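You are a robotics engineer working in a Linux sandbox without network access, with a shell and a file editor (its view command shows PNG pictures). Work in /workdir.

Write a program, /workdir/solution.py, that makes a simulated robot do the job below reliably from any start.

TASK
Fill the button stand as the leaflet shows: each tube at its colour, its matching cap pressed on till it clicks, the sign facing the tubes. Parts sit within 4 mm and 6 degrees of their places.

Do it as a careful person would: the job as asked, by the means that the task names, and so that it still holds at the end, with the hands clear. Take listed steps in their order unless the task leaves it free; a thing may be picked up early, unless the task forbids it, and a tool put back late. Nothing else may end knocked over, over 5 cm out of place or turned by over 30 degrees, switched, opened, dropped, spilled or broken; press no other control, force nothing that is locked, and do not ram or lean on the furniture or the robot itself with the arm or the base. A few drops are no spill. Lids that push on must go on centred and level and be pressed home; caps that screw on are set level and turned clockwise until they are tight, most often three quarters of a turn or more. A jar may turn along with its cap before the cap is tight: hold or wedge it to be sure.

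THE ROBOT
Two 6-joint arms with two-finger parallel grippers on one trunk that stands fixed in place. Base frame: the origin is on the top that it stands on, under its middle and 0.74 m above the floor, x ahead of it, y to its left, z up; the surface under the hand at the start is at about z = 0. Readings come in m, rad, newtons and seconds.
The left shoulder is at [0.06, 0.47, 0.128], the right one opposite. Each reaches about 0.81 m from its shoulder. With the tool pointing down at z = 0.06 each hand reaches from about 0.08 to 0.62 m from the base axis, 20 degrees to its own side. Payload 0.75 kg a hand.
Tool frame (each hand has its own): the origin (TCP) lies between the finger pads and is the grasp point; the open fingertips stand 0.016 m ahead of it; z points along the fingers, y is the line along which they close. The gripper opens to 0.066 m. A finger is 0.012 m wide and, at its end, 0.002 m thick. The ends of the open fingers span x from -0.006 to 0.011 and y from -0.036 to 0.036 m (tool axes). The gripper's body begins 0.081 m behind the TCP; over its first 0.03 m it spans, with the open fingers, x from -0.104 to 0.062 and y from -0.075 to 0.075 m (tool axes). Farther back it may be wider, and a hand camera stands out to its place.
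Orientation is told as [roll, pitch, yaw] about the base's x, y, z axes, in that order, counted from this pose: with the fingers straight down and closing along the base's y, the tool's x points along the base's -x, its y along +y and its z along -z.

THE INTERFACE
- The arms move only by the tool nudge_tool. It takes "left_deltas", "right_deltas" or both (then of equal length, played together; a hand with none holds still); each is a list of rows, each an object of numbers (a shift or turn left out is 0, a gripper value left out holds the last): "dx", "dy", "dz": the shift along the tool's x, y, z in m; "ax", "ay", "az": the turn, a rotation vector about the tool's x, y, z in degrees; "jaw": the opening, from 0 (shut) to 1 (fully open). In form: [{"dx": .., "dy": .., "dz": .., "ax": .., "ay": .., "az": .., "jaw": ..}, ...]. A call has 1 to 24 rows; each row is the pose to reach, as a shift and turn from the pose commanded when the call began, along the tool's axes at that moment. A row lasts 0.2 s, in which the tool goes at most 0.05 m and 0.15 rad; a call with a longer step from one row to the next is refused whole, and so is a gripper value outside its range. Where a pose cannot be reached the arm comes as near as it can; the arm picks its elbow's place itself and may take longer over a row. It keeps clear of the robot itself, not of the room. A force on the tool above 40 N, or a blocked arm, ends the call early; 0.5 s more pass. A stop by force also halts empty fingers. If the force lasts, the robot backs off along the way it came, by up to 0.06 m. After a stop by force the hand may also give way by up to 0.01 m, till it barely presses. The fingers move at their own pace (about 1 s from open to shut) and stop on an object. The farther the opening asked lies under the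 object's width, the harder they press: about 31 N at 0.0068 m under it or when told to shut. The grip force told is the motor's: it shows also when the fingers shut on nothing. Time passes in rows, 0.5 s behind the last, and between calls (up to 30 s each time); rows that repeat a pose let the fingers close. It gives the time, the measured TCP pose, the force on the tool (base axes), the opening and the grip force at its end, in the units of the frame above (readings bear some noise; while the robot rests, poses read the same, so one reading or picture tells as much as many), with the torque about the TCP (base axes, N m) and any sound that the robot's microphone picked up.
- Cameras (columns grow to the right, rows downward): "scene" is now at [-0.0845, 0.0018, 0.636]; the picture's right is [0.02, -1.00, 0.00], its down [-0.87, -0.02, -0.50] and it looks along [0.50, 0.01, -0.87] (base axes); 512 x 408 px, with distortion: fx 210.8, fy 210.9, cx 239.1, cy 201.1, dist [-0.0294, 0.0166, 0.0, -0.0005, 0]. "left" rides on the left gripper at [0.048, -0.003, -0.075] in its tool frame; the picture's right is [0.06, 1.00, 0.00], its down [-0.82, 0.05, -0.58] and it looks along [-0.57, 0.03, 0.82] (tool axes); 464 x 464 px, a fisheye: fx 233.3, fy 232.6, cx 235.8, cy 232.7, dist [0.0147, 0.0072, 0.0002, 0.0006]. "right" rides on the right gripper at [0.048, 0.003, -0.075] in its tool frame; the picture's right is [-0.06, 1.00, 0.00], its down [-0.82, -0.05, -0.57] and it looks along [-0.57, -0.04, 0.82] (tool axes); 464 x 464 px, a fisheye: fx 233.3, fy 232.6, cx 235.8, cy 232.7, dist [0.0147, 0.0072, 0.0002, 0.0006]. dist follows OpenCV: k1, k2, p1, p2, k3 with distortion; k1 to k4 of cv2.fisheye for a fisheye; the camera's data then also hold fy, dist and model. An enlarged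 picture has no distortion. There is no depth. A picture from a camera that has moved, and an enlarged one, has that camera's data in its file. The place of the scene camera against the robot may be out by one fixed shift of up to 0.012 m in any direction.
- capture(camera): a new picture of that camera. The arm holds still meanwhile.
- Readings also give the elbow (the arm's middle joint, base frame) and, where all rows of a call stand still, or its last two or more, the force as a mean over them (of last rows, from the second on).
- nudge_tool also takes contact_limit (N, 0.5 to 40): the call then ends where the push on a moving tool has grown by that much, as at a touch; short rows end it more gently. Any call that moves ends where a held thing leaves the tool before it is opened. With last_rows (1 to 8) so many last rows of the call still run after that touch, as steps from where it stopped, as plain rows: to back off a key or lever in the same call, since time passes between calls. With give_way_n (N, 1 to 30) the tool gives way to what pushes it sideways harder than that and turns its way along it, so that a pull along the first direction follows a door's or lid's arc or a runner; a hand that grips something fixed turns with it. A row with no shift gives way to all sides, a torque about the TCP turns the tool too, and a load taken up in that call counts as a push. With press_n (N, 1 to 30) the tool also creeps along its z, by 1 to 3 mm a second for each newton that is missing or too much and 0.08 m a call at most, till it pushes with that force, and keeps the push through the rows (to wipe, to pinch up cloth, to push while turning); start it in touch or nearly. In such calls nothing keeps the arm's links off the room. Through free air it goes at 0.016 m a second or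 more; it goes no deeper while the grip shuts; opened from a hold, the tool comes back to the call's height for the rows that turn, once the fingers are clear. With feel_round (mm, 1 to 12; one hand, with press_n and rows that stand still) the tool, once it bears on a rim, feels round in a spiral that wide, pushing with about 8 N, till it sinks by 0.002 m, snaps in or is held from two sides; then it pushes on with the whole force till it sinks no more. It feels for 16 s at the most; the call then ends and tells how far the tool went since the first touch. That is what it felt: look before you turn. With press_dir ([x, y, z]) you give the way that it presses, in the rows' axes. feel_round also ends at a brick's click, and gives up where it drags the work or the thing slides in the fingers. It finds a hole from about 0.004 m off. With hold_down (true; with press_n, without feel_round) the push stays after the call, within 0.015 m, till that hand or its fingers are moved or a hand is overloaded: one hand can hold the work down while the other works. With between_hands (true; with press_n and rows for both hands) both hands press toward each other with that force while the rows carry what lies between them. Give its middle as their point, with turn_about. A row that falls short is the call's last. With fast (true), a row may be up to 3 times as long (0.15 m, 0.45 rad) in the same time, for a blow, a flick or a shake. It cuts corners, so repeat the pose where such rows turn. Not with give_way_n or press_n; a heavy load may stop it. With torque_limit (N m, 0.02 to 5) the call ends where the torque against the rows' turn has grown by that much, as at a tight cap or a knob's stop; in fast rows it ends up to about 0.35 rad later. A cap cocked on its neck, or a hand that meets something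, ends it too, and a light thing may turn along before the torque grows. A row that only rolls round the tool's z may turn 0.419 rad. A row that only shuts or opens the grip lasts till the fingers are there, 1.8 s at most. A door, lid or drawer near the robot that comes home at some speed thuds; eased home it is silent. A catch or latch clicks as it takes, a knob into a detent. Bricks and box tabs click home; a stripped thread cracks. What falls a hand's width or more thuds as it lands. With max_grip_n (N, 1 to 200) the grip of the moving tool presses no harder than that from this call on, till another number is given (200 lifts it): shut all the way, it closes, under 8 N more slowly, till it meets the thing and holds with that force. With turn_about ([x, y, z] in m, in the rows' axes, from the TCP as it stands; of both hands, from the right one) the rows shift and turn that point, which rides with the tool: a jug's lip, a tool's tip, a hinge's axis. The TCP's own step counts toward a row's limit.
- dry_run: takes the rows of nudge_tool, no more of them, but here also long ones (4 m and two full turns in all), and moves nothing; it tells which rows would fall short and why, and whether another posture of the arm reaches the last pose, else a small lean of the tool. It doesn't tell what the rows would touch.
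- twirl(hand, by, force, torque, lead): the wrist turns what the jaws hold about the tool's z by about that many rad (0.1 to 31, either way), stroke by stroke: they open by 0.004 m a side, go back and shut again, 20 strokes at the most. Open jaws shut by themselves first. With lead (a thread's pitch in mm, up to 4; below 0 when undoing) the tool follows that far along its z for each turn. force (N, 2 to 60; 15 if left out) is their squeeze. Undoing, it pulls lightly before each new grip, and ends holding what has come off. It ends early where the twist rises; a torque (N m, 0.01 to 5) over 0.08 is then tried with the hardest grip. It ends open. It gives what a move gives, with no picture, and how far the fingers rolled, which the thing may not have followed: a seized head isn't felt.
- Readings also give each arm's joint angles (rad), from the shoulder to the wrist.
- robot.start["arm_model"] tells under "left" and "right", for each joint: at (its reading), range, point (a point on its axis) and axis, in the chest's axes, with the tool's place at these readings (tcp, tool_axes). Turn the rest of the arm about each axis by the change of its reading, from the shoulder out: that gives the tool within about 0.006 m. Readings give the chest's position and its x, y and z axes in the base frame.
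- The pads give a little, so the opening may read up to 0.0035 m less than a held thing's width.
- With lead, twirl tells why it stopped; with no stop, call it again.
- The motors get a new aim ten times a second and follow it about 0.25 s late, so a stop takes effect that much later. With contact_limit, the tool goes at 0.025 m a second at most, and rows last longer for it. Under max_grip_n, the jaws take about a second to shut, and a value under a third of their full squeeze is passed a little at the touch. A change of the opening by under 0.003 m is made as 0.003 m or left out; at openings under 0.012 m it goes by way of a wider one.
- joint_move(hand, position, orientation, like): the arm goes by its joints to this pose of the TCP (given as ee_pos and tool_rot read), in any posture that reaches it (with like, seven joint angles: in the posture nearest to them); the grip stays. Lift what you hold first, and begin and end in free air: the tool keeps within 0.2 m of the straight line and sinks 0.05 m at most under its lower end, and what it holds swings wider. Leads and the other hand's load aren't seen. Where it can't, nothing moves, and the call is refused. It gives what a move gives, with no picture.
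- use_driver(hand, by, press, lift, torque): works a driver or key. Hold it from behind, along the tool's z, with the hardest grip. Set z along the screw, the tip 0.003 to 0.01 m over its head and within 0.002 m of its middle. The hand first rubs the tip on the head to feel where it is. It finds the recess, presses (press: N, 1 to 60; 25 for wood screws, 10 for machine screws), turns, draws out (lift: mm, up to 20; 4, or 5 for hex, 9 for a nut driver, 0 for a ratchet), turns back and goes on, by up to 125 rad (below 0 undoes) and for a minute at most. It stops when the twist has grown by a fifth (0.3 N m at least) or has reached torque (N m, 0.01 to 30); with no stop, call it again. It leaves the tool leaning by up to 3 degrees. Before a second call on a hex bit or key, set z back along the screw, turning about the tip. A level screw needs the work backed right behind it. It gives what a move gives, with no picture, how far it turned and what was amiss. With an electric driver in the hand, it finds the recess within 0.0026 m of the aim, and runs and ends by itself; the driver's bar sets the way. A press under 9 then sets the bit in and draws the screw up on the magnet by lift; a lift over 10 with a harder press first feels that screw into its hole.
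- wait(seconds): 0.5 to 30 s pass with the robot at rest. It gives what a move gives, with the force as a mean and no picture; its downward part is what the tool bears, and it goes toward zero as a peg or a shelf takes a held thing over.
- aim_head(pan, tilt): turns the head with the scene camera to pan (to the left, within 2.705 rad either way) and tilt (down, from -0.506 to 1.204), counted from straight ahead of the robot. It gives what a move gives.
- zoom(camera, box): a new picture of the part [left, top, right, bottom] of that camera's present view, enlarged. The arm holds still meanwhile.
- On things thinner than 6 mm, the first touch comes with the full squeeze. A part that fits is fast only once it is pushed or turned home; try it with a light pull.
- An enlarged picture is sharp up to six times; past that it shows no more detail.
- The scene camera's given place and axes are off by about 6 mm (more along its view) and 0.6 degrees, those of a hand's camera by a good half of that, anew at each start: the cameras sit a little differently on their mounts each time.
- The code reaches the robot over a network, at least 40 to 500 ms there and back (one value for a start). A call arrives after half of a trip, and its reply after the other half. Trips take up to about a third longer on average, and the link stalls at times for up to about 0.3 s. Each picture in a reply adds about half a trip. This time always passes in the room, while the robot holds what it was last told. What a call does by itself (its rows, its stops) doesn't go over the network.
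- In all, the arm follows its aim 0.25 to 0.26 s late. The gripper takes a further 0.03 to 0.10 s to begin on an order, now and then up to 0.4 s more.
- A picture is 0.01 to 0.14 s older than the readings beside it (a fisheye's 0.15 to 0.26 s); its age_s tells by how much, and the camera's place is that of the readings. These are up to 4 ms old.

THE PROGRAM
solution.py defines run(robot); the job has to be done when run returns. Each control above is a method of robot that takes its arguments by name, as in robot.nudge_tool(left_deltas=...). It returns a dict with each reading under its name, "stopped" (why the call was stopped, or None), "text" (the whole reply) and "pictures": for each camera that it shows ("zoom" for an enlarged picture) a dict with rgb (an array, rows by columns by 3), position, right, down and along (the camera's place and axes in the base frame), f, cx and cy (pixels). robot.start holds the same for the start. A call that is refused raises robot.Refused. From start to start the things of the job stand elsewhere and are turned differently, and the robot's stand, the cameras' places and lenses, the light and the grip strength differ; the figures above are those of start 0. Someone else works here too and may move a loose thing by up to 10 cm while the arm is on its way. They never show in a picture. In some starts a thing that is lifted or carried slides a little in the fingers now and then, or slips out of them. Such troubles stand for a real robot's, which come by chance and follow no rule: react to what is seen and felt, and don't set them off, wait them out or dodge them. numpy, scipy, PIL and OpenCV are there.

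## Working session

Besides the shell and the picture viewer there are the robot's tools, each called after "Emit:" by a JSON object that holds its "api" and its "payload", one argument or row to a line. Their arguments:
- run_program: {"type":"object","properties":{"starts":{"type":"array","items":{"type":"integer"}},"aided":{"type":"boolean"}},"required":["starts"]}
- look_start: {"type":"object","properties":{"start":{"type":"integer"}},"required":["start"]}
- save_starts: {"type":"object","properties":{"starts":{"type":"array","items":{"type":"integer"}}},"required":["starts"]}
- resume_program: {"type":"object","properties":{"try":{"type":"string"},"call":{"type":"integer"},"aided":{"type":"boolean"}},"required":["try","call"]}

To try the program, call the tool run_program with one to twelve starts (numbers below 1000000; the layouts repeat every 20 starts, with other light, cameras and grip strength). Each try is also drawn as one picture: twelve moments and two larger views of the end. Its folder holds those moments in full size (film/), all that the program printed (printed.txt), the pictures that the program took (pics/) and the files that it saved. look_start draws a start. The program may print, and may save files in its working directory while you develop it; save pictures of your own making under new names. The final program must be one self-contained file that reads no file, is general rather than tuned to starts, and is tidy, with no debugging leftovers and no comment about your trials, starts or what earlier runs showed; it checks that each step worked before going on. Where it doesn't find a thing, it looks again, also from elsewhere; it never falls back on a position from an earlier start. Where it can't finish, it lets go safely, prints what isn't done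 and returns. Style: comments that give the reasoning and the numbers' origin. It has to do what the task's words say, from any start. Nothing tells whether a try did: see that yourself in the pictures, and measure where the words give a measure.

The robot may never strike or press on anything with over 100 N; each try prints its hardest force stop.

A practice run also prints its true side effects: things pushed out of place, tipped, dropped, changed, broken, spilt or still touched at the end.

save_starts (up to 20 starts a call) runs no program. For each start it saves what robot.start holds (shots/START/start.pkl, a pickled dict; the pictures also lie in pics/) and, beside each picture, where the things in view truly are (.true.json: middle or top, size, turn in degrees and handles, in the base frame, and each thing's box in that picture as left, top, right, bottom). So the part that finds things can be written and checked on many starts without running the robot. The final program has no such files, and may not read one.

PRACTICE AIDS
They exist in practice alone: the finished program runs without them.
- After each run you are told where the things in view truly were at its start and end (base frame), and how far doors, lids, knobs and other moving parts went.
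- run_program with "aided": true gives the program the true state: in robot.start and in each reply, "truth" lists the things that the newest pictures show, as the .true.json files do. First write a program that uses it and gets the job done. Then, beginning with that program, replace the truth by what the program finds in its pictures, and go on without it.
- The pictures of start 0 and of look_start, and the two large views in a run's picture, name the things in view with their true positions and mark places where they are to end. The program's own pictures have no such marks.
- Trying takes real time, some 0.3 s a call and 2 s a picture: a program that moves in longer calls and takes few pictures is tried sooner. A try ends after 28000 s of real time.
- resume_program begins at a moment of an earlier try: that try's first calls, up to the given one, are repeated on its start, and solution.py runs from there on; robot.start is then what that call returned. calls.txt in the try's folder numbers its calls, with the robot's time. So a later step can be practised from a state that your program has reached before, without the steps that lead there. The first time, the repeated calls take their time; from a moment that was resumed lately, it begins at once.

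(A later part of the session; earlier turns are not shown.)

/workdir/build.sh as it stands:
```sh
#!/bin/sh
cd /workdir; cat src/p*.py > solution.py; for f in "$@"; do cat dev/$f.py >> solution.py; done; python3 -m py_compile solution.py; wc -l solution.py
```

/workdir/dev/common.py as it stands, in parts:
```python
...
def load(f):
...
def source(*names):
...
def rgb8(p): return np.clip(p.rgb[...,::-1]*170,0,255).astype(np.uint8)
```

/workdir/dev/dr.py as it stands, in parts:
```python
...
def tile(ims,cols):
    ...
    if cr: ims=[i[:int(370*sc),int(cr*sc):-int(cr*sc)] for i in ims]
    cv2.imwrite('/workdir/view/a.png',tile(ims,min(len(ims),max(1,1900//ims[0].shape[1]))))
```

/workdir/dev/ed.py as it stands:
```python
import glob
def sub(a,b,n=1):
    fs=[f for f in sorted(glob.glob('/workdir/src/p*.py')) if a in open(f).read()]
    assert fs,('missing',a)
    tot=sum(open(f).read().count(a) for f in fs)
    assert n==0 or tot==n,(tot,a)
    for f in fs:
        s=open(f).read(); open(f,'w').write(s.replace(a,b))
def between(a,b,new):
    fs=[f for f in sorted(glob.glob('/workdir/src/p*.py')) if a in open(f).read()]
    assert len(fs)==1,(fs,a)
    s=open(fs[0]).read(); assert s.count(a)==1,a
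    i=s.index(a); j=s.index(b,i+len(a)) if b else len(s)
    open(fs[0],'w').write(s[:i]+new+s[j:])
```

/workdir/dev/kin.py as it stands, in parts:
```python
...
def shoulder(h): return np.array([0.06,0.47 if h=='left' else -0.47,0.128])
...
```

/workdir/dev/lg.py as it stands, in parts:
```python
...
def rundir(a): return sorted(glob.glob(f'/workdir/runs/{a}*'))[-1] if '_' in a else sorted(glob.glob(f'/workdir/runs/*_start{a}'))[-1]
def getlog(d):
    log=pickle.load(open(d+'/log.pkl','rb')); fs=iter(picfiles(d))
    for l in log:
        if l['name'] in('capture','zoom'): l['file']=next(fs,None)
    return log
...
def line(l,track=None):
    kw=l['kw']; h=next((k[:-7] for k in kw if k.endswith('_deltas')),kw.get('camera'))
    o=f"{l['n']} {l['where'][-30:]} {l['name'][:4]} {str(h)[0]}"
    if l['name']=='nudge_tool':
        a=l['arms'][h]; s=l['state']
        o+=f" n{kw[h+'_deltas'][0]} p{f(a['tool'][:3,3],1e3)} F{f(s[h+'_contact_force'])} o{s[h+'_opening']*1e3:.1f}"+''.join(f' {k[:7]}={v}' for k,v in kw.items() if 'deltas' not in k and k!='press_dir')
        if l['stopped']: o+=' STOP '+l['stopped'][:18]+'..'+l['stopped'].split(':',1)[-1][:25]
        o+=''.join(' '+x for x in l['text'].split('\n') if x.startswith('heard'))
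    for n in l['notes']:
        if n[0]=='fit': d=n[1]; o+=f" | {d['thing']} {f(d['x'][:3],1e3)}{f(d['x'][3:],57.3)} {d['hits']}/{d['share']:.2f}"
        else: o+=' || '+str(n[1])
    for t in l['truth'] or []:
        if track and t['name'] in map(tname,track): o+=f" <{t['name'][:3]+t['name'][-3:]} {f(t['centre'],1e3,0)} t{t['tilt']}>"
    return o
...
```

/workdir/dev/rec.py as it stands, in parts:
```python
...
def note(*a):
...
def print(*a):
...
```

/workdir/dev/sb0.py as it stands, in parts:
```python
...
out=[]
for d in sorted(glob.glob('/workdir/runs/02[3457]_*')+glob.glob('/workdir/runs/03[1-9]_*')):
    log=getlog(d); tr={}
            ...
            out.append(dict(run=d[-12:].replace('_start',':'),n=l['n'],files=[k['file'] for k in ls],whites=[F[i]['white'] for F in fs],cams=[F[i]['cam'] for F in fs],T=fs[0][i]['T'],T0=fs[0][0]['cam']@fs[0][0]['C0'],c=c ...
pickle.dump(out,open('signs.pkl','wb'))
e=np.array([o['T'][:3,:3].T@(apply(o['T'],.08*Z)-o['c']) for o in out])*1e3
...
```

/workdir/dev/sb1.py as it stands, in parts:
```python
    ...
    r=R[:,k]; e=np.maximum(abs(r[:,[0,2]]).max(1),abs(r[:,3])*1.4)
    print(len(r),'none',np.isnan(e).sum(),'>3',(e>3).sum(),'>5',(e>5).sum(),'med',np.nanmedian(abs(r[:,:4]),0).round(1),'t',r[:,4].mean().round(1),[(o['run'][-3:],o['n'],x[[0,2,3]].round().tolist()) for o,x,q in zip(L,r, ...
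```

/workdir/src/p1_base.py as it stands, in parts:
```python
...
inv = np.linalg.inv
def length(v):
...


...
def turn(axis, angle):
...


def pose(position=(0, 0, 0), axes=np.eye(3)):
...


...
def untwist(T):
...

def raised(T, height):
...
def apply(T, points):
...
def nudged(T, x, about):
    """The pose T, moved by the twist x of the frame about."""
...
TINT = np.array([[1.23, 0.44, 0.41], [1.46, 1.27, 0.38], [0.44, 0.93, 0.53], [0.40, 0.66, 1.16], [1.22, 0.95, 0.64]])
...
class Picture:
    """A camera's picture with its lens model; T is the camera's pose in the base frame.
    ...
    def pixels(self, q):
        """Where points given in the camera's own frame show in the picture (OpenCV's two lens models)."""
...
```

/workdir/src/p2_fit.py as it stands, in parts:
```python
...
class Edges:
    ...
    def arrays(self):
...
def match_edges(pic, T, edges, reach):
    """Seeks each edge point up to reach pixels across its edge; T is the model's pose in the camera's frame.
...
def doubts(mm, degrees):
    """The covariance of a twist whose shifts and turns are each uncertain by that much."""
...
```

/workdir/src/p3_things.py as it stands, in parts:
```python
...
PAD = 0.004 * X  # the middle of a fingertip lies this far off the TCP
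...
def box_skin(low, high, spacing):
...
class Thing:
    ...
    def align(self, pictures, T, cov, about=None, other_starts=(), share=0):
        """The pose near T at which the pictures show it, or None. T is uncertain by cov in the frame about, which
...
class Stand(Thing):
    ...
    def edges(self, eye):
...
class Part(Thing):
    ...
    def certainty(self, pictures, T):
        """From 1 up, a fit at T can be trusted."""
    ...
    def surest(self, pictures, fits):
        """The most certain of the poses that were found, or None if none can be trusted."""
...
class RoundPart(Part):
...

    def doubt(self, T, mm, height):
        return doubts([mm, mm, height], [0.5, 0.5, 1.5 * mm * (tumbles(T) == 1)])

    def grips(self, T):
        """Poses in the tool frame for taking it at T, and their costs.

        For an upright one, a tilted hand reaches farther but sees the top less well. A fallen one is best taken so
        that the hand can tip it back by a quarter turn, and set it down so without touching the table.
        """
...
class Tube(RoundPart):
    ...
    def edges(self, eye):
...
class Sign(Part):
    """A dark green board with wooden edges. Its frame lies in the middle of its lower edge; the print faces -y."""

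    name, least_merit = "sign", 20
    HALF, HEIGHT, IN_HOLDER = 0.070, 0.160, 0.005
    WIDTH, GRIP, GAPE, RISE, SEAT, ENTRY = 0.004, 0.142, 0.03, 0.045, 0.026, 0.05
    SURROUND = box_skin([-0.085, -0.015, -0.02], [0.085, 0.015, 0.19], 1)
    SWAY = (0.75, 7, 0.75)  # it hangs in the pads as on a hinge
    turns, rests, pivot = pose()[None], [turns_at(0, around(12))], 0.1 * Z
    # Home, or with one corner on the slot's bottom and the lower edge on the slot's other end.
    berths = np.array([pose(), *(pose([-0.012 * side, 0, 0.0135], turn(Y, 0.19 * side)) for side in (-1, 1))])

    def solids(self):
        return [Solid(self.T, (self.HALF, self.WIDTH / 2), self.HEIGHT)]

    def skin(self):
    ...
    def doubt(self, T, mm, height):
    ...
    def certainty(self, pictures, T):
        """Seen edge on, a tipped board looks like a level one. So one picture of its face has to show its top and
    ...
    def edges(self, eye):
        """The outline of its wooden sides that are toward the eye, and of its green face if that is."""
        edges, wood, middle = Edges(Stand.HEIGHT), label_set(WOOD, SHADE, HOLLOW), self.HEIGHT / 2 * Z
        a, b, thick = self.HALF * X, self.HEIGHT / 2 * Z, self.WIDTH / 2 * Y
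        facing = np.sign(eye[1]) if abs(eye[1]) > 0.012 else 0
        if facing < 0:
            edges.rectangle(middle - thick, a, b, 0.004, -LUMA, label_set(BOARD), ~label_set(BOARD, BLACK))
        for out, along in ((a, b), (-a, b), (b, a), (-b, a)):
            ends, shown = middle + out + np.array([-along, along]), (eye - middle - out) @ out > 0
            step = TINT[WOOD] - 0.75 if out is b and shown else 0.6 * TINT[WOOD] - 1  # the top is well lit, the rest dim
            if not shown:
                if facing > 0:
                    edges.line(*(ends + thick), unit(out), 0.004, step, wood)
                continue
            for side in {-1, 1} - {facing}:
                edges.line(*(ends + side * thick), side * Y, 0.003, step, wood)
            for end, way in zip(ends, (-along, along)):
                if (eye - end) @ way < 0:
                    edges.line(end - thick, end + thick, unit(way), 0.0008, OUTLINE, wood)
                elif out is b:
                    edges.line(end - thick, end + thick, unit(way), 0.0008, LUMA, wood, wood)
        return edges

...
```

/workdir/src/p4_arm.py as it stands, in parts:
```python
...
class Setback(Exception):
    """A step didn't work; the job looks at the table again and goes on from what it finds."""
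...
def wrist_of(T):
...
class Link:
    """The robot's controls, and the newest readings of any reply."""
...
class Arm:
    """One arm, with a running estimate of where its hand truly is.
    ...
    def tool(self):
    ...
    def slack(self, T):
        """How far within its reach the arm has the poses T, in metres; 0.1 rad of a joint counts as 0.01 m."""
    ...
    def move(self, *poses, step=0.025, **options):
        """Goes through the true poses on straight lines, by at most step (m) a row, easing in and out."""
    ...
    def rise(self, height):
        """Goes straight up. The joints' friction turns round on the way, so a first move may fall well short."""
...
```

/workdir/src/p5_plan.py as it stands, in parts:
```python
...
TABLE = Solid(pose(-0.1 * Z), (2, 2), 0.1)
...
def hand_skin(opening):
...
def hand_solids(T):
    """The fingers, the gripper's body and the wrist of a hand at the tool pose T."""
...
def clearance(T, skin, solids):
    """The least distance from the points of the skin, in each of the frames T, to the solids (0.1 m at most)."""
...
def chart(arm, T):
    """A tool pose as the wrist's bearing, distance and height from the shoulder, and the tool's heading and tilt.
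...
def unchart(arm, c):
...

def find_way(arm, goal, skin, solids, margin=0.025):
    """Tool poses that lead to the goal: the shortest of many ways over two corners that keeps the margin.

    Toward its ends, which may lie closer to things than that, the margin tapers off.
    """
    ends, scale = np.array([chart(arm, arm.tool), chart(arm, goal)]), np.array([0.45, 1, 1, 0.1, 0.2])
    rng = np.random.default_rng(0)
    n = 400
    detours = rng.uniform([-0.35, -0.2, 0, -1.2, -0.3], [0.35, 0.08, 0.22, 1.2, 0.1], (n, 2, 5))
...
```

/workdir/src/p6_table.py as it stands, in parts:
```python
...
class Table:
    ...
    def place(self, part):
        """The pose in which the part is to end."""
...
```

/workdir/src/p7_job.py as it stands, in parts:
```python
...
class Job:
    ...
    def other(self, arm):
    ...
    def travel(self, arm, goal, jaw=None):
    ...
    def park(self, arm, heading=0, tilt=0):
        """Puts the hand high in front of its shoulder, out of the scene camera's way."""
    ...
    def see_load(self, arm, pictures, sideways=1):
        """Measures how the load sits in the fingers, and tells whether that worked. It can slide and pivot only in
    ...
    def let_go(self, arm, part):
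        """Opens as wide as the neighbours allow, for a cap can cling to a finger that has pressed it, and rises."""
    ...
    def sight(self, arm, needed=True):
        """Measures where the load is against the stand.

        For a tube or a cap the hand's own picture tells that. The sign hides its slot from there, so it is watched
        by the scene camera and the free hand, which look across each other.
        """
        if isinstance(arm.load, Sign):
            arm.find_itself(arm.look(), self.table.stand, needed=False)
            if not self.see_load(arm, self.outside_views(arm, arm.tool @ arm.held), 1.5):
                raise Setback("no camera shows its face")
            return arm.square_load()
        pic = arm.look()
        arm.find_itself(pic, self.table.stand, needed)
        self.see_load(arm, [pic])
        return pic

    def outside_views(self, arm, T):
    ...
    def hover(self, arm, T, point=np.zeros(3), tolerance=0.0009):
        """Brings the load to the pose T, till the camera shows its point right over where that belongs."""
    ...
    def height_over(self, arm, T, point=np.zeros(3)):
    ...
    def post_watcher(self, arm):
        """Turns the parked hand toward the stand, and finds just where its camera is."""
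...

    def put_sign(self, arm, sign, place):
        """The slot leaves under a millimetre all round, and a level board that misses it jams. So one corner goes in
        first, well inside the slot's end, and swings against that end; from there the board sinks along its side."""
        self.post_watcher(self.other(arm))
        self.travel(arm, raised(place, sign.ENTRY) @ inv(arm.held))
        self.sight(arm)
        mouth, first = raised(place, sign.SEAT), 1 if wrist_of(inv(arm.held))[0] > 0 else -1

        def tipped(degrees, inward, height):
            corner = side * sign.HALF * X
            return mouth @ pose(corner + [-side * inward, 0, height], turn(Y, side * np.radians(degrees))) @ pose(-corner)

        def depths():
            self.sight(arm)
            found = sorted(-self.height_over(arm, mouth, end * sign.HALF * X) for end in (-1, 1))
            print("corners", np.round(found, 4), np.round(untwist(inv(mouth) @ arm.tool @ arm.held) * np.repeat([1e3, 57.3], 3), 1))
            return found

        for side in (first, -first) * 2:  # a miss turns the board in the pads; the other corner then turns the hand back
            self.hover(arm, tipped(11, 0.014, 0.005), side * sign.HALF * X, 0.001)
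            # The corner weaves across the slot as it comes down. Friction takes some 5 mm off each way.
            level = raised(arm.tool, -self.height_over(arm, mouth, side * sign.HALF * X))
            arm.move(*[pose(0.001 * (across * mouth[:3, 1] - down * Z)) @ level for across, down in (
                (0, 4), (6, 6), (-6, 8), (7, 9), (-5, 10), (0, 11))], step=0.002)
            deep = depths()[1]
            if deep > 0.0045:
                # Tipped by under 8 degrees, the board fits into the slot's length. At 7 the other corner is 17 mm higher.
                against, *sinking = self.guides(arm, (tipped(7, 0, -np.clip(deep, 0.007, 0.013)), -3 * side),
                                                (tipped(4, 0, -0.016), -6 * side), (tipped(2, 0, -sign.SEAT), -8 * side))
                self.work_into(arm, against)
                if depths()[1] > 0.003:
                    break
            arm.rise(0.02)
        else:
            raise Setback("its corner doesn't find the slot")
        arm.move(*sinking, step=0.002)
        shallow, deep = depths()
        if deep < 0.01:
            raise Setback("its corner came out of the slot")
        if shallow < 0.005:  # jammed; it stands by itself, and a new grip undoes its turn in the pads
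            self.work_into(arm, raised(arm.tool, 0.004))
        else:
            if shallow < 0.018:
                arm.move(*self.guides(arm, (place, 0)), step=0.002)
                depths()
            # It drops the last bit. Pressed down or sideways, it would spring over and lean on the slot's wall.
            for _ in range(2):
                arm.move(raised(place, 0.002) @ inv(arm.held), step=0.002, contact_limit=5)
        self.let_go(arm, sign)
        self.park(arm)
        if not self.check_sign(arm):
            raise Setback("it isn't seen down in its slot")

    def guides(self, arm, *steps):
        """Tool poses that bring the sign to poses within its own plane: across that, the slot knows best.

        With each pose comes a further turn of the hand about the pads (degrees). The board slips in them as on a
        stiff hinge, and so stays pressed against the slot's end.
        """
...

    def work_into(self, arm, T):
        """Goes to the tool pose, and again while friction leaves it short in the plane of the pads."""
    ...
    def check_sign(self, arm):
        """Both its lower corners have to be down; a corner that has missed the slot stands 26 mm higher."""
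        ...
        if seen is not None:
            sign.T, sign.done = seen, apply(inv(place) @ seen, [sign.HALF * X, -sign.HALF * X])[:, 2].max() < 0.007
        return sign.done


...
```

```bash
cd /workdir/dev; python3 - <<'E'
from ed import *
sub('''            step = TINT[WOOD] - 0.75 if out is b and shown else 0.6 * TINT[WOOD] - 1  # the top is well lit, the rest dim
''','''            step = 0.6 * TINT[WOOD] - 1
            if out is b and shown:  # unlike the dim sides, the top is well lit, unless the hand shades it
                step = X - Z if facing else TINT[WOOD] - 0.75
''')
E
time python3 sb1.py
```

```text
115 none 5 >3 6 >5 0 med [0.7 0.6 1.  0.3] t 0.9 [('125', 339, [nan, nan, nan]), ('125', 357, [nan, nan, nan]), ('125', 363, [nan, nan, nan]), ('125', 374, [nan, nan, nan]), ('125', 378, [nan, nan, nan])]
115 none 4 >3 6 >5 1 med [0.7 0.7 0.9 0.3] t 0.9 [('107', 90, [nan, nan, nan]), ('125', 339, [nan, nan, nan]), ('125', 357, [nan, nan, nan]), ('127', 430, [nan, nan, nan]), ('131', 348, [14.0, -1.0, -1.0])]
real	1m47.529s
user	3m28.693s
sys	0m0.527s
```

```bash
cd /workdir/dev; sed -i 's/if not q<=5\]\[:7\]/if q>3][:9]/' sb1.py; python3 sb1.py; cat sbv.py
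```

```text
115 none 5 >3 6 >5 0 med [0.7 0.6 1.  0.3] t 0.8 [('107', 73, [-1.0, 3.0, -0.0]), ('125', 335, [-3.0, 2.0, -1.0]), ('131', 355, [0.0, 4.0, 0.0]), ('131', 365, [1.0, 4.0, -0.0]), ('131', 373, [-1.0, 4.0, 0.0]), ('130', 370, [3.0, 2.0, 0.0])]
115 none 4 >3 6 >5 1 med [0.7 0.7 0.9 0.3] t 0.8 [('107', 73, [-1.0, 3.0, -0.0]), ('131', 348, [14.0, -1.0, -1.0]), ('131', 360, [0.0, 3.0, 0.0]), ('131', 369, [-1.0, 3.0, 0.0]), ('131', 373, [-1.0, 4.0, 0.0]), ('130', 370, [3.0, 2.0, -0.0])]
V=sys.argv[1]
LEE=(1,3) if 'L' not in V else (3,)
def face_merit(self,pic,T):
    def border(by):
        return [[x,0,self.HEIGHT+by] for x in np.linspace(-.06,.06,9)]+[[s*(self.HALF+by),0,z] for s in(-1,1) for z in np.linspace(.04,.15,9)]
    front,back=(sum(pic.score(T,border(-by),g)-pic.score(T,border(by),g) for by in(.0015,.004,.012)) for g in({BOARD:1},{SHADE:1,HOLLOW:1,WOOD:1}))
    return np.where(inv(T)[...,1,3]<0,front,back)/2
if 'M' in V:
    m0=Sign.merit; Sign.merit=lambda s,p,T:m0(s,p,T)+face_merit(s,p,T)
def cert(self,pictures,T):
    best=0
    for pic in pictures:
        eye=apply(inv(T),pic.T[:3,3])
        if abs(unit(eye-self.pivot)[1])>.3:
            p=match_edges(pic,inv(pic.T)@T,self.edges(eye),1.5)[0]
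            best=max(best,min(np.sum(p[:,2]>self.HEIGHT-.0005)/12,np.sum(abs(p[:,0])>self.HALF-.0005)/20))
    return best
Sign.certainty=cert
if 'R' in V: Fit.__init__.__defaults__=((12,8,5,3,2),)
```

```bash
cd /workdir/dev; cat > w2.py <<'E'
from dr import *
L=pickle.load(open('signs.pkl','rb'))
def see(pics,T,tool):
    s=Sign(); pivots=np.outer(np.radians(s.PIVOTS),np.eye(6)[4])
    return s.surest(pics,[s.align(pics,T,doubts([2.5*l,1.5,3*l],np.multiply(s.SWAY,[1,l,1])),tool@pose(PAD),pivots) for l in (1,3)])
ims=[]
for key in sys.argv[1:]:
    r,n,k=key.split(':'); o=[o for o in L if o['run'][-3:]==r and o['n']==int(n)][0]
    pics=[Picture(load(f),w) for f,w in zip(o['files'],o['whites'])]
    for p,c in zip(pics,o['cams']): p.T=c
    G=o['T'].copy(); G=pose(G[:3,:3]@(G[:3,:3].T@(o['c']-apply(G,.08*Z))*[1,0,1]))@G
    rng=np.random.default_rng(o['n'])
    T=o['T0'] if k=='0' else nudged(G,rng.normal(0,1,6)*[.006,.0007,.008,0,.08,0],o['tool']@pose(PAD))
    S=see(pics,T,o['tool']); s=Sign()
    print(key,None if S is None else (S[:3,:3].T@(apply(S,.08*Z)-o['c'])*1e3,s.certainty(pics,S)),'start',T[:3,:3].T@(apply(T,.08*Z)-o['c'])*1e3)
    if S is None: S=G
    for p in pics:
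        im=cv2.resize(rgb8(p),None,fx=1.5,fy=1.5); C=inv(p.T)@S; e=s.edges(inv(C)[:3,3])
        for uv in p.pixels(apply(C,e.arrays()[0])): cv2.circle(im,tuple(np.int32((uv+.5)*1.5)),1,(255,0,255),-1)
        for uv in match_edges(p,C,e,1.5)[1]: cv2.circle(im,tuple(np.int32((uv+.5)*1.5)),1,(0,255,0),-1)
        ims.append(cv2.copyMakeBorder(im,0,696-im.shape[0],0,0,0))
cv2.imwrite('/workdir/view/a.png',np.vstack([np.hstack(ims[i:i+2]) for i in range(0,len(ims),2)]))
E
python3 w2.py 131:348:1 131:373:0
```

```text
131:348:1 (array([14.066,  2.594, -1.355]), np.float64(4.083333333333333)) start [19.177 -3.167  1.299]
131:373:0 (array([-0.648, -2.784,  3.68 ]), np.float64(1.5)) start [-1.111  0.836  3.534]
```

View /workdir/view/a.png

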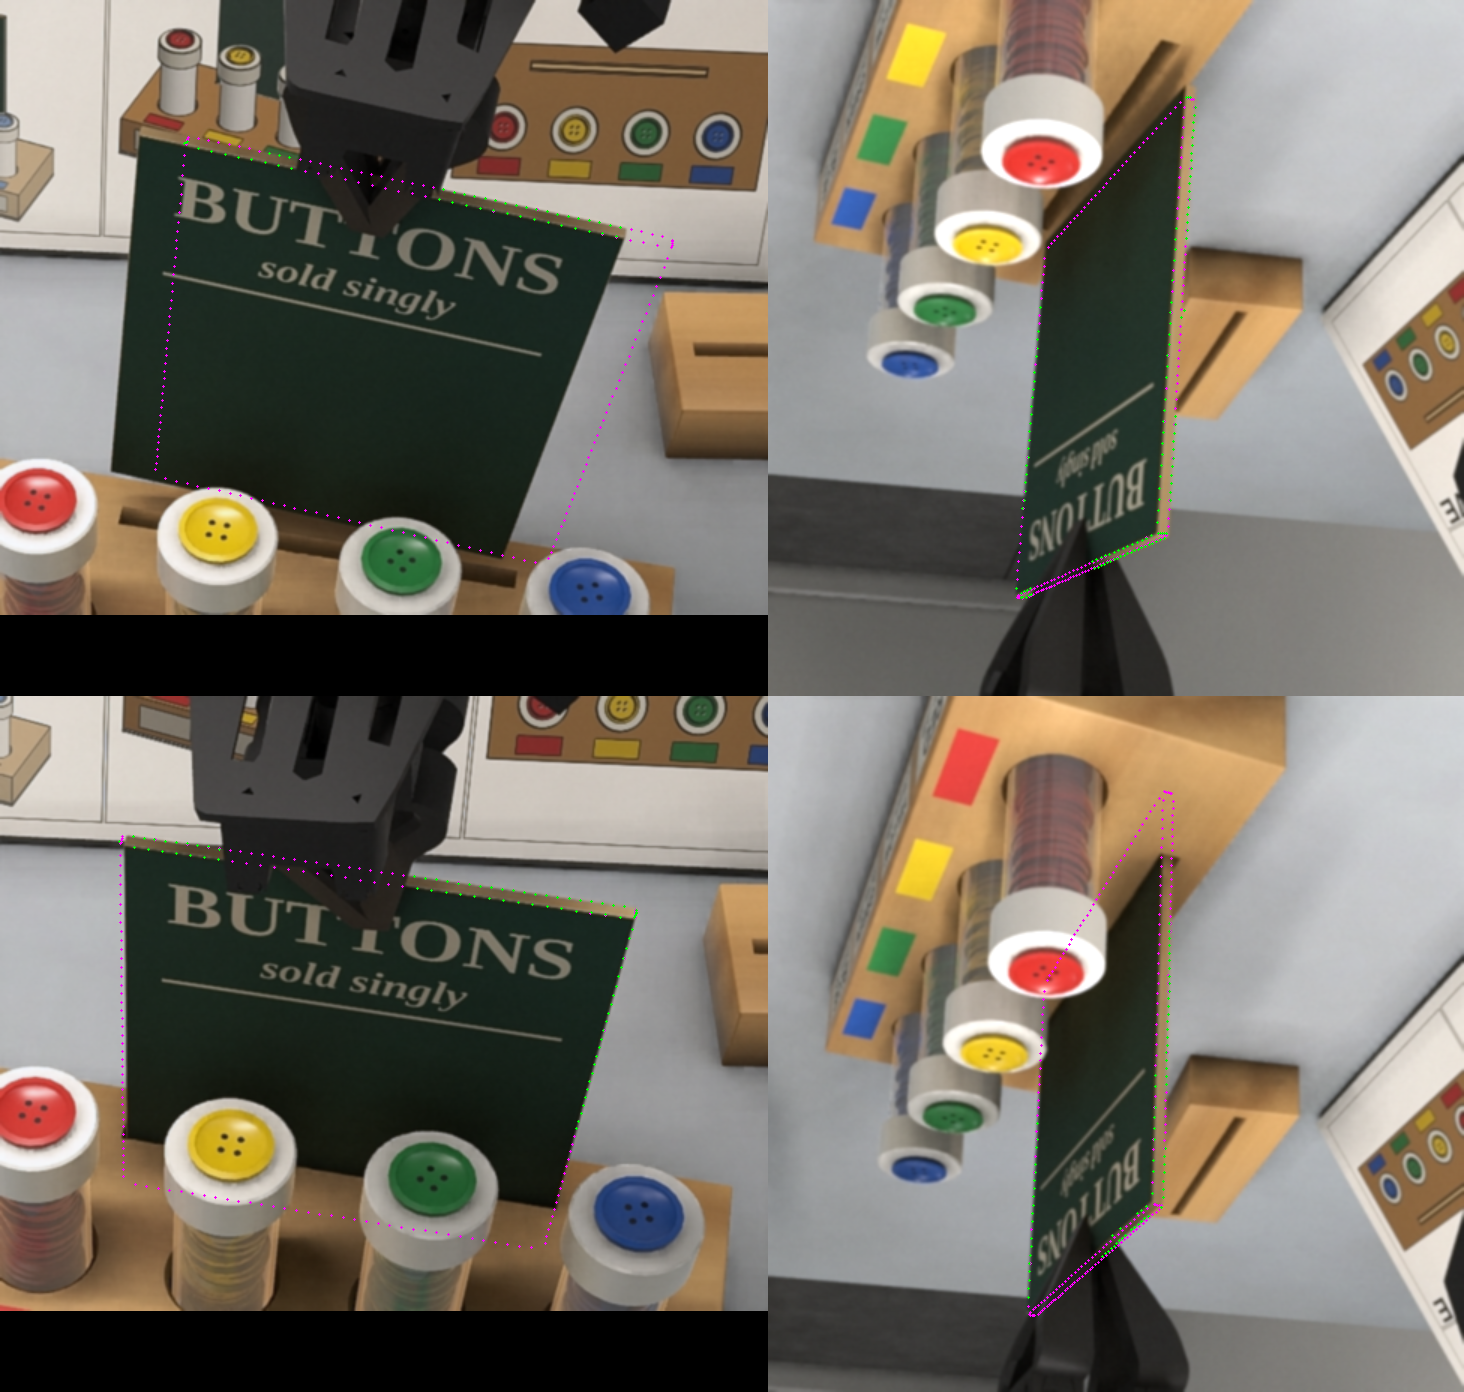

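```bash
cd /workdir/dev; cat > w3.py <<'E'
from lg import *
import re
for d in sorted(glob.glob('/workdir/runs/02[3-7]_*')+glob.glob('/workdir/runs/03[1-9]_*')+glob.glob('/workdir/runs/04*')):
    if len(sys.argv)>1 and not any(os.path.basename(d).startswith(a) for a in sys.argv[1:]): continue
    if not os.path.exists(d+'/log.pkl'): continue
    log=pickle.load(open(d+'/log.pkl','rb')); o=[]; last=''
    for l in log:
        if l['name']=='nudge_tool': last=l['where'].split('>')[-1]
        for n in l['notes']:
            if n[0]=='print' and n[1].startswith('corners'):
                v=[float(x) for x in re.findall(r'-?\d+\.?\d*(?:e-?\d+)?',n[1])]
                s=np.sign(v[6])
                o.append(f"{'W' if last=='work_into' else 'm'}({v[0]*1e3:.0f},{v[1]*1e3:.0f} x{v[2]*s:.0f} t{abs(v[6]):.0f})")
            elif n[0]=='print' and n[1].startswith('sign'): o.append(n[1][5:28])
    if o: print(d[-12:].replace('_start',':'),' '.join(o)[:230])
E
python3 w3.py
```

```text
023:102 m(-10,15 x-10 t10) m(14,17 x1 t1) m(25,26 x1 t0)
024:101 m(-15,12 x-14 t11) m(15,22 x-1 t3) m(22,24 x0 t1)
024:103 m(-15,12 x-12 t11) m(11,14 x1 t1) m(24,25 x1 t0)
024:105 m(-15,12 x-12 t11) m(16,20 x-0 t2) m(24,25 x-0 t0)
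024:107 m(-10,16 x-14 t11) m(17,24 x0 t3) m(23,24 x1 t0)
024:111 m(-17,10 x-12 t11) m(20,27 x-0 t3)
024:112 m(-11,16 x-12 t11) m(16,20 x0 t2) m(24,25 x0 t0)
024:113 m(-16,12 x-13 t11) m(18,24 x-0 t2)
024:114 m(-11,16 x-12 t11) m(16,20 x0 t1) m(24,24 x-2 t0)
024:115 m(-12,14 x-12 t11) m(16,21 x0 t2) m(25,26 x0 t0)
024:116 m(-7,19 x-14 t11) m(13,16 x2 t1) m(23,24 x1 t0)
024:117 m(-18,9 x-14 t11) m(21,25 x1 t2)
025:120 m(-22,6 x-11 t12) m(20,24 x2 t1)
025:121 m(-14,12 x-13 t10) m(14,23 x-0 t4) m(25,26 x0 t0)
025:122 m(-12,16 x-12 t11) m(16,18 x1 t1) m(25,26 x1 t0)
025:123 m(-11,16 x-12 t11) m(14,15 x3 t0) m(24,24 x-4 t0)
025:124 m(-8,18 x-11 t11) m(19,25 x0 t2)
025:125 m(-5,21 x-10 t11) m(13,14 x-13 t0)  no camera shows its fa m(-15,12 x-15 t11) m(10,21 x-18 t4) m(19,21 x-2 t1)  it isn't seen down in  m(-8,19 x-14 t11) m(18,23 x1 t2) m(25,27 x-1 t1)
025:126 m(-6,21 x-12 t11) m(21,25 x-0 t2)
025:127 m(-14,13 x-12 t11) m(15,24 x0 t4) m(25,25 x1 t0)
025:128 m(-18,-0 x-6 t7) m(-20,7 x-11 t11) m(14,24 x-1 t4) m(26,26 x0 t0)
025:129 m(-19,9 x-12 t12) m(23,24 x2 t0)
026:125  the right arm has no f m(-12,15 x-13 t11) W(-4,14 x-1 t7) m(19,24 x-1 t2)
027:130 m(-12,15 x-12 t11) W(-5,12 x-1 t7) m(17,22 x-1 t2) m(24,25 x-0 t0)
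027:131 m(-19,9 x-13 t12) W(-8,10 x0 t8)  no camera shows its fa m(-18,11 x-12 t12) W(-9,10 x0 t8) m(17,22 x-0 t2) m(22,24 x-2 t1)
027:132 m(-15,14 x-13 t12) W(-5,11 x0 t6) m(15,25 x-1 t4) m(25,26 x-1 t0)
027:133 m(-20,7 x-14 t11) W(-12,5 x-1 t7) m(12,21 x-0 t4) m(25,26 x1 t1)
027:134 m(-14,13 x-11 t11) W(-3,15 x1 t7) m(16,20 x-0 t2) m(25,26 x1 t0)
027:135 m(-14,12 x-10 t11) W(-6,13 x-1 t8) m(21,25 x-1 t2)
027:136 m(-5,22 x-12 t11) W(-4,14 x-1 t7) m(11,22 x-2 t4) m(24,26 x-1 t1)
027:137 m(-15,11 x-14 t11) W(-6,11 x-0 t7) m(21,24 x1 t1)
027:138  it isn't where it was  neither hand can get a  it isn't where it was  it isn't where it was  it isn't where it was  it isn't where it was  neither hand can get a  it isn't where it was  it isn't where it was  it isn't where it wa
027:139 m(-18,10 x-12 t11) W(-9,9 x0 t8) m(21,26 x-1 t2)
031:130 m(-12,13 x-10 t11) W(-6,12 x-2 t8) m(14,23 x-4 t4) m(22,22 x-1 t0)
031:138 m(-11,17 x-16 t12) W(-8,14 x-6 t9) m(-1,11 x-1 t5)  it isn't seen down in  m(-6,22 x-12 t11) W(-2,14 x0 t6)  no camera shows its fa m(-9,17 x-11 t11) W(-2,13 x2 t6)  no camera shows its fa  the left arm has no fr  the left arm has
```

```bash
cd /workdir/dev; cat > w4.py <<'E'
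from lg import *
exec(source('7'))
import time
log=getlog(rundir('031_start138')); l=log[540]
st=pickle.load(open('/workdir/shots/138/start.pkl','rb'))
class R: start=st
link=Link(R); J=Job(R)
for a in J.arms:
    a.link=link
link.state.update(l['state'])
arm=J.arms[0]; A=l['arms']['left']
tools={a.name:l['arms'][a.name]['tool'] for a in J.arms}
Arm.tool=property(lambda s:tools[s.name])
T=J.table; T.stand.T=l['stand']; T.stand.colours=[0,1,2,3]
for p in T.tubes+T.caps: p.T=T.place(p)
T.leaflet.T=pose([.58,.187,0],turn(Z,np.radians(-91)))
arm.load=T.sign; arm.held=A['held']
print(chart(arm,arm.tool),arm.slack(arm.tool), apply(arm.tool@arm.held,[[.07,0,0],[-.07,0,0]]))
tilt=max(0,chart(arm,arm.tool)[4])
goal = unchart(arm, np.array([[-0.13 * np.sign(arm.shoulder[1]), 0.22, 0.34, 0, tilt]]))[0]
skin=np.concatenate([hand_skin(.003), apply(arm.held, arm.load.skin())])
solids=[TABLE,*T.solids(arm.load),*hand_solids(J.arms[1].tool)]
print(clearance(np.array([arm.tool,goal]),skin,solids))
d0=np.random.default_rng
for seed in range(8):
    np.random.default_rng=lambda s=None:d0(seed)
    t=time.time()
    try: w=find_way(arm,goal,skin,solids); w=np.array(w); print(seed,len(w),np.round(clearance(w,skin,solids).min(),4),np.round(clearance(w,skin,solids)[:14]*1e3),round(time.time()-t,1))
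    except Setback as e: print(seed,e,round(time.time()-t,1))
E
python3 w4.py
```

```text
Traceback (most recent call last):
  File "/workdir/dev/w4.py", line 5, in <module>
    st=pickle.load(open('/workdir/shots/138/start.pkl','rb'))
                   ~~~~^^^^^^^^^^^^^^^^^^^^^^^^^^^^^^^^^^^^^
FileNotFoundError: [Errno 2] No such file or directory: '/workdir/shots/138/start.pkl'
```

```bash
cd /workdir/dev; ls ../shots | tr '\n' ' '; sed -i 's#shots/138/#shots/18/#' w4.py; python3 w4.py
```

```text
0 1 10 100 101 102 103 104 105 106 107 108 109 11 110 111 112 113 114 115 116 117 118 119 12 13 14 15 16 17 18 19 2 3 4 5 6 7 8 9 [-0.99   0.534  0.274  1.018  0.233] -0.005939406490217736 [[0.309 0.028 0.066]
 [0.448 0.032 0.057]]
[0.017 0.1  ]
0 the left arm has no free way 0.9
1 the left arm has no free way 0.9
2 53 0.0244 [24. 31. 30. 30. 30. 30. 30. 32. 36. 40. 42. 35. 31. 31.] 0.5
3 60 0.0246 [25. 30. 28. 27. 27. 26. 26. 28. 32. 36. 40. 38. 40. 44.] 0.8
4 the left arm has no free way 0.8
5 59 0.0256 [26. 31. 30. 31. 31. 31. 33. 38. 43. 49. 55. 62. 71. 81.] 0.7
6 62 0.0197 [ 26.  24.  21.  20.  20.  23.  29.  37.  46.  56.  66.  78.  89. 100.] 1.0
7 71 0.0172 [26. 27. 24. 22. 19. 17. 18. 25. 35. 43. 51. 61. 70. 80.] 0.9
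```

```bash
cd /workdir/dev; python3 - <<'E'
from ed import *
between('def find_way(',None,'''def ways(arm, ends, seed, n=400):
    """Random ways over two corners between the ends, shortest first: their tool poses, and how far along each lies."""
    rng = np.random.default_rng(seed)
    detours = rng.uniform([-0.35, -0.2, 0, -1.2, -0.3], [0.35, 0.08, 0.22, 1.2, 0.1], (n, 2, 5))
    detours *= rng.random((n, 2, 5)) < [0.35, 0.55, 0.9, 0.15, 0.1]  # most ways only rise and draw in
    detours[:n // 8, :, [0, 3, 4]] = detours[0] = 0
    corners = np.concatenate([np.tile(ends[:1], (n, 1, 1)), ends + detours, np.tile(ends[1:], (n, 1, 1))], 1)
    legs = length(np.diff(corners, axis=1) * [0.45, 1, 1, 0.1, 0.2]) + 1e-6  # angles count by their usual levers
    for k in np.argsort(legs.sum(1)):
        marks = np.r_[0, np.cumsum(legs[k])]
        along = np.linspace(0, marks[-1], int(marks[-1] / 0.015) + 2)
        yield unchart(arm, np.stack([np.interp(along, marks, c) for c in corners[k].T], 1)), along


def find_way(arm, goal, skin, solids, margin=0.025):
    """Tool poses that lead to the goal: the shortest way that keeps the margin, or else keeps half of it.

    Toward its ends, which may lie closer to things than that, the margin tapers off.
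    """
    ends = np.array([chart(arm, arm.tool), chart(arm, goal)])
    end_tools = unchart(arm, ends)
    end_gaps, end_slack = clearance(end_tools, skin, solids) - 0.003, min(0, arm.slack(end_tools).min() - 0.001)
    best, best_spare = None, -margin / 2
    for seed in range(8):
        for tools, along in ways(arm, ends, seed):
            if arm.slack(tools).min() >= end_slack:
                need = np.minimum(margin, np.minimum(end_gaps[0] + 0.15 * along, end_gaps[1] + 0.15 * along[::-1]))
                spare = (clearance(tools, skin, solids) - need).min()
                if spare > best_spare:
                    best, best_spare = tools, spare
                if spare >= 0:
                    break
        if best is not None:
            return [*best[1:-1], goal]
    raise Setback(f"the {arm.name} arm has no free way")
''')
sub('''            if not self.see_load(arm, self.outside_views(arm, arm.tool @ arm.held), 1.5):
                raise''','''            if not self.see_load(arm, self.outside_views(arm, arm.tool @ arm.held), 1.5) and needed:
                raise''')
between('''    def put_sign(self, arm, sign, place):''','''    def guides(self''','''    def put_sign(self, arm, sign, place):
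        """The slot leaves under a millimetre all round, and a level board that misses it jams. So one corner goes in
        first, well inside the slot's end, and swings against that end; from there the board sinks along its side."""
        self.post_watcher(self.other(arm))
        self.travel(arm, raised(place, sign.ENTRY) @ inv(arm.held))
        self.sight(arm)
        mouth, first = raised(place, sign.SEAT), 1 if wrist_of(inv(arm.held))[0] > 0 else -1
        for side in (first, -first) * 2:  # a miss turns the board in the pads; the other corner then turns the hand back
            if self.enter_corner(arm, sign, mouth, side):
                break
            arm.rise(0.02)
        else:
            raise Setback("its corner doesn't find the slot")
        arm.move(*self.guides(arm, (sign.tipped(mouth, side, 4, 0, -0.016), -3 * side),
                              (sign.tipped(mouth, side, 2, 0, -sign.SEAT), -5 * side)), step=0.002)
        self.sight(arm, needed=False)  # if it doesn't show now, the hand's own height tells how deep it has gone
        note("print", "corners %s %s" % (np.sort(-apply(inv(mouth) @ arm.tool @ arm.held, sign.CORNERS)[:, 2]).round(4), np.round(untwist(inv(mouth) @ arm.tool @ arm.held) * np.repeat([1e3, 57.3], 3), 1)))
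        shallow, deep = np.sort(-apply(inv(mouth) @ arm.tool @ arm.held, sign.CORNERS)[:, 2])
        if deep < 0.01:
            raise Setback("its corner came out of the slot")
        if shallow < 0.005:  # jammed; it stands by itself, and a new grip undoes its turn in the pads
            self.work_into(arm, raised(arm.tool, 0.004))
        else:
            if shallow < 0.018:
                arm.move(*self.guides(arm, (place, 0)), step=0.002)
                self.sight(arm, needed=False)
            # It drops the last bit. Pressed down or sideways, it would spring over and lean on the slot's wall.
            for _ in range(2):
                arm.move(raised(place, 0.002) @ inv(arm.held), step=0.002, contact_limit=5)
        self.let_go(arm, sign)
        self.park(arm)
        if not self.check_sign(arm):
            raise Setback("it isn't seen down in its slot")

    def enter_corner(self, arm, sign, mouth, side):
        """Brings the corner on that side into the slot and against its end. Tells whether it is in."""
        corner = side * sign.HALF * X
        self.hover(arm, sign.tipped(mouth, side, 11, 0.014, 0.005), corner, 0.001)
        # The corner weaves across the slot as it comes down (mm). Friction takes some 5 mm off each way.
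        level = raised(arm.tool, -self.height_over(arm, mouth, corner))
        weave = ((0, 4), (6, 6), (-6, 8), (7, 9), (-5, 10), (0, 11))
        arm.move(*[pose(0.001 * (across * mouth[:3, 1] - down * Z)) @ level for across, down in weave], step=0.002)
        for swings in range(4):
            self.sight(arm)
            note("print", "corners %s %s" % (np.sort(-apply(inv(mouth) @ arm.tool @ arm.held, sign.CORNERS)[:, 2]).round(4), np.round(untwist(inv(mouth) @ arm.tool @ arm.held) * np.repeat([1e3, 57.3], 3), 1)))
            x, _, z = apply(inv(mouth) @ arm.tool @ arm.held, corner)
            if z > -0.004 or side * x > sign.HALF - 0.004 or swings == 3:
                return z <= -0.004
            # Tipped by under 8 degrees, the board fits into the slot's length. At 7 the other corner is 17 mm higher.
            against = sign.tipped(mouth, side, 7, 0, np.clip(z, -0.013, -0.007))
            self.work_into(arm, *self.guides(arm, (against, -3 * side)))

''')
sub('''    def doubt(self, T, mm, height):
        return doubts([mm, mm, height], [0.5, 0.5, 2])
''','''    def doubt(self, T, mm, height):
        return doubts([mm, mm, height], [0.5, 0.5, 2])

    def tipped(self, T, side, degrees, inward, height):
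        """The pose T, tipped about the lower corner on that side (-1 or 1), which is moved inward and up."""
        corner = side * self.HALF * X
        return T @ pose(corner + [-side * inward, 0, height], turn(Y, side * np.radians(degrees))) @ pose(-corner)
''')
sub('''    SURROUND = box_skin([-0.085, -0.015, -0.02], [0.085, 0.015, 0.19], 1)
''','''    CORNERS, SURROUND = (-HALF * X, HALF * X), box_skin([-0.085, -0.015, -0.02], [0.085, 0.015, 0.19], 1)
''')
sub('apply(inv(place) @ seen, [sign.HALF * X, -sign.HALF * X])','apply(inv(place) @ seen, sign.CORNERS)')
E
python3 w4.py | tail -3; cd ..; cat dev/signonly.py; ./build.sh rec
```

```text
5 59 0.0256 [26. 31. 30. 31. 31. 31. 33. 38. 43. 49. 55. 62. 71. 81.] 0.8
6 62 0.0197 [ 26.  24.  21.  20.  20.  23.  29.  37.  46.  56.  66.  78.  89. 100.] 1.0
7 71 0.0172 [26. 27. 24. 22. 19. 17. 18. 25. 35. 43. 51. 61. 70. 80.] 1.0
_run1=Job.run
def _only(self):
    self.table.parts=self.table.parts
    for p in self.table.parts[:8]: p.skip=True
    w=Job.work_on
    def work(self,part):
        if getattr(part,'skip',0): raise StopIteration
        w(self,part)
    self.link.call("aim_head", pan=0, tilt=1.0)
    part=self.table.sign
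    for _ in range(4):
        try: self.work_on(part)
        except Setback as why: print(f"{part.name}: {why}")
        if part.done: break
    for arm in self.arms: self.park(arm)
Job.run=_only
1904 solution.py
```

```bash
cd /workdir; ls; wc -l src/*.py solution.py; cat build.sh
```

```text
__pycache__
build.sh
dev
old
pics
runs
shots
solution.py
src
start0
view
   212 src/p1_base.py
   146 src/p2_fit.py
   424 src/p3_things.py
   273 src/p4_arm.py
   126 src/p5_plan.py
   176 src/p6_table.py
   504 src/p7_job.py
  1904 solution.py
  3765 total
#!/bin/sh
cd /workdir; cat src/p*.py > solution.py; for f in "$@"; do cat dev/$f.py >> solution.py; done; python3 -m py_compile solution.py; wc -l solution.py
```

Emit:
{"api": "run_program", "payload": {
  "starts": [138],
  "aided": true
}}

```text
start 138: the program ran to its end; ended at 682 s after 391 calls; force stops 0; side effects: none; picture: runs/032_start138/film.png
truly, at the start (base frame, m): button stand middle [0.387, 0.061, 0.02], turned -178.0 degrees; red button tube middle [0.356, 0.176, 0.045], turned 157.0 degrees; yellow button tube middle [0.491, 0.186, 0.045], turned -167.0 degrees; green button tube middle [0.273, 0.172, 0.045], turned -42.0 degrees; blue button tube middle [0.41, 0.281, 0.045], turned -34.0 degrees; buttons sign middle [0.573, -0.143, 0.085], turned -89.0 degrees; red button cap middle [0.436, -0.136, 0.01], turned 16.0 degrees; yellow button cap middle [0.199, -0.026, 0.01], turned -58.0 degrees; green button cap middle [0.429, -0.273, 0.01], turned 91.0 degrees; blue button cap middle [0.175, -0.205, 0.01], turned 50.0 degrees; sign holder middle [0.573, -0.143, 0.015], turned -89.0 degrees; leaflet middle [0.647, 0.187, 0.133], turned -91.0 degrees
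truly, at the end (base frame, m): button stand middle [0.387, 0.061, 0.02], turned -178.0 degrees; red button tube middle [0.474, 0.076, 0.059], turned 141.0 degrees; yellow button tube middle [0.415, 0.075, 0.059], turned 180.0 degrees; green button tube middle [0.358, 0.072, 0.059], turned -25.0 degrees; blue button tube middle [0.3, 0.07, 0.059], turned -45.0 degrees; buttons sign middle [0.388, 0.024, 0.094], turned -179.0 degrees; red button cap middle [0.474, 0.076, 0.1], turned -149.0 degrees; yellow button cap middle [0.415, 0.075, 0.1], turned -41.0 degrees; green button cap middle [0.358, 0.072, 0.1], turned 155.0 degrees; blue button cap middle [0.3, 0.07, 0.1], turned 82.0 degrees; orange sieve middle [0.26, 0.558, 0.012], turned -65.0 degrees; purple sieve middle [0.385, 0.558, 0.012], turned 35.0 degrees; catch pan middle [0.26, 0.688, 0.012], turned -90.0 degrees; green sieve middle [0.385, 0.688, 0.012], turned -15.0 degrees; bead funnel middle [0.495, 0.71, 0.035], turned -90.0 degrees
All tubes, caps and the sign are in place.
```

```bash
cd /workdir/dev; python3 sm.py 032; python3 w3.py 032 | cut -c1-220; cat ../runs/032_start138/printed.txt | cut -c1-200 | tail -30
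```

```text
032_start138 391 snaps 4  tube[0.5 1.1 0.4 0.4] t0 cap[0.6 1.2 0.5 0.5] t0 sign[0.3 -1.2 0.0] t0 
     214:red cap: it didn't click
032:138 m(-12,15 x-14 t11) W(-4,16 x-2 t8) m(12,14 x1 t1)
All tubes, caps and the sign are in place.
```

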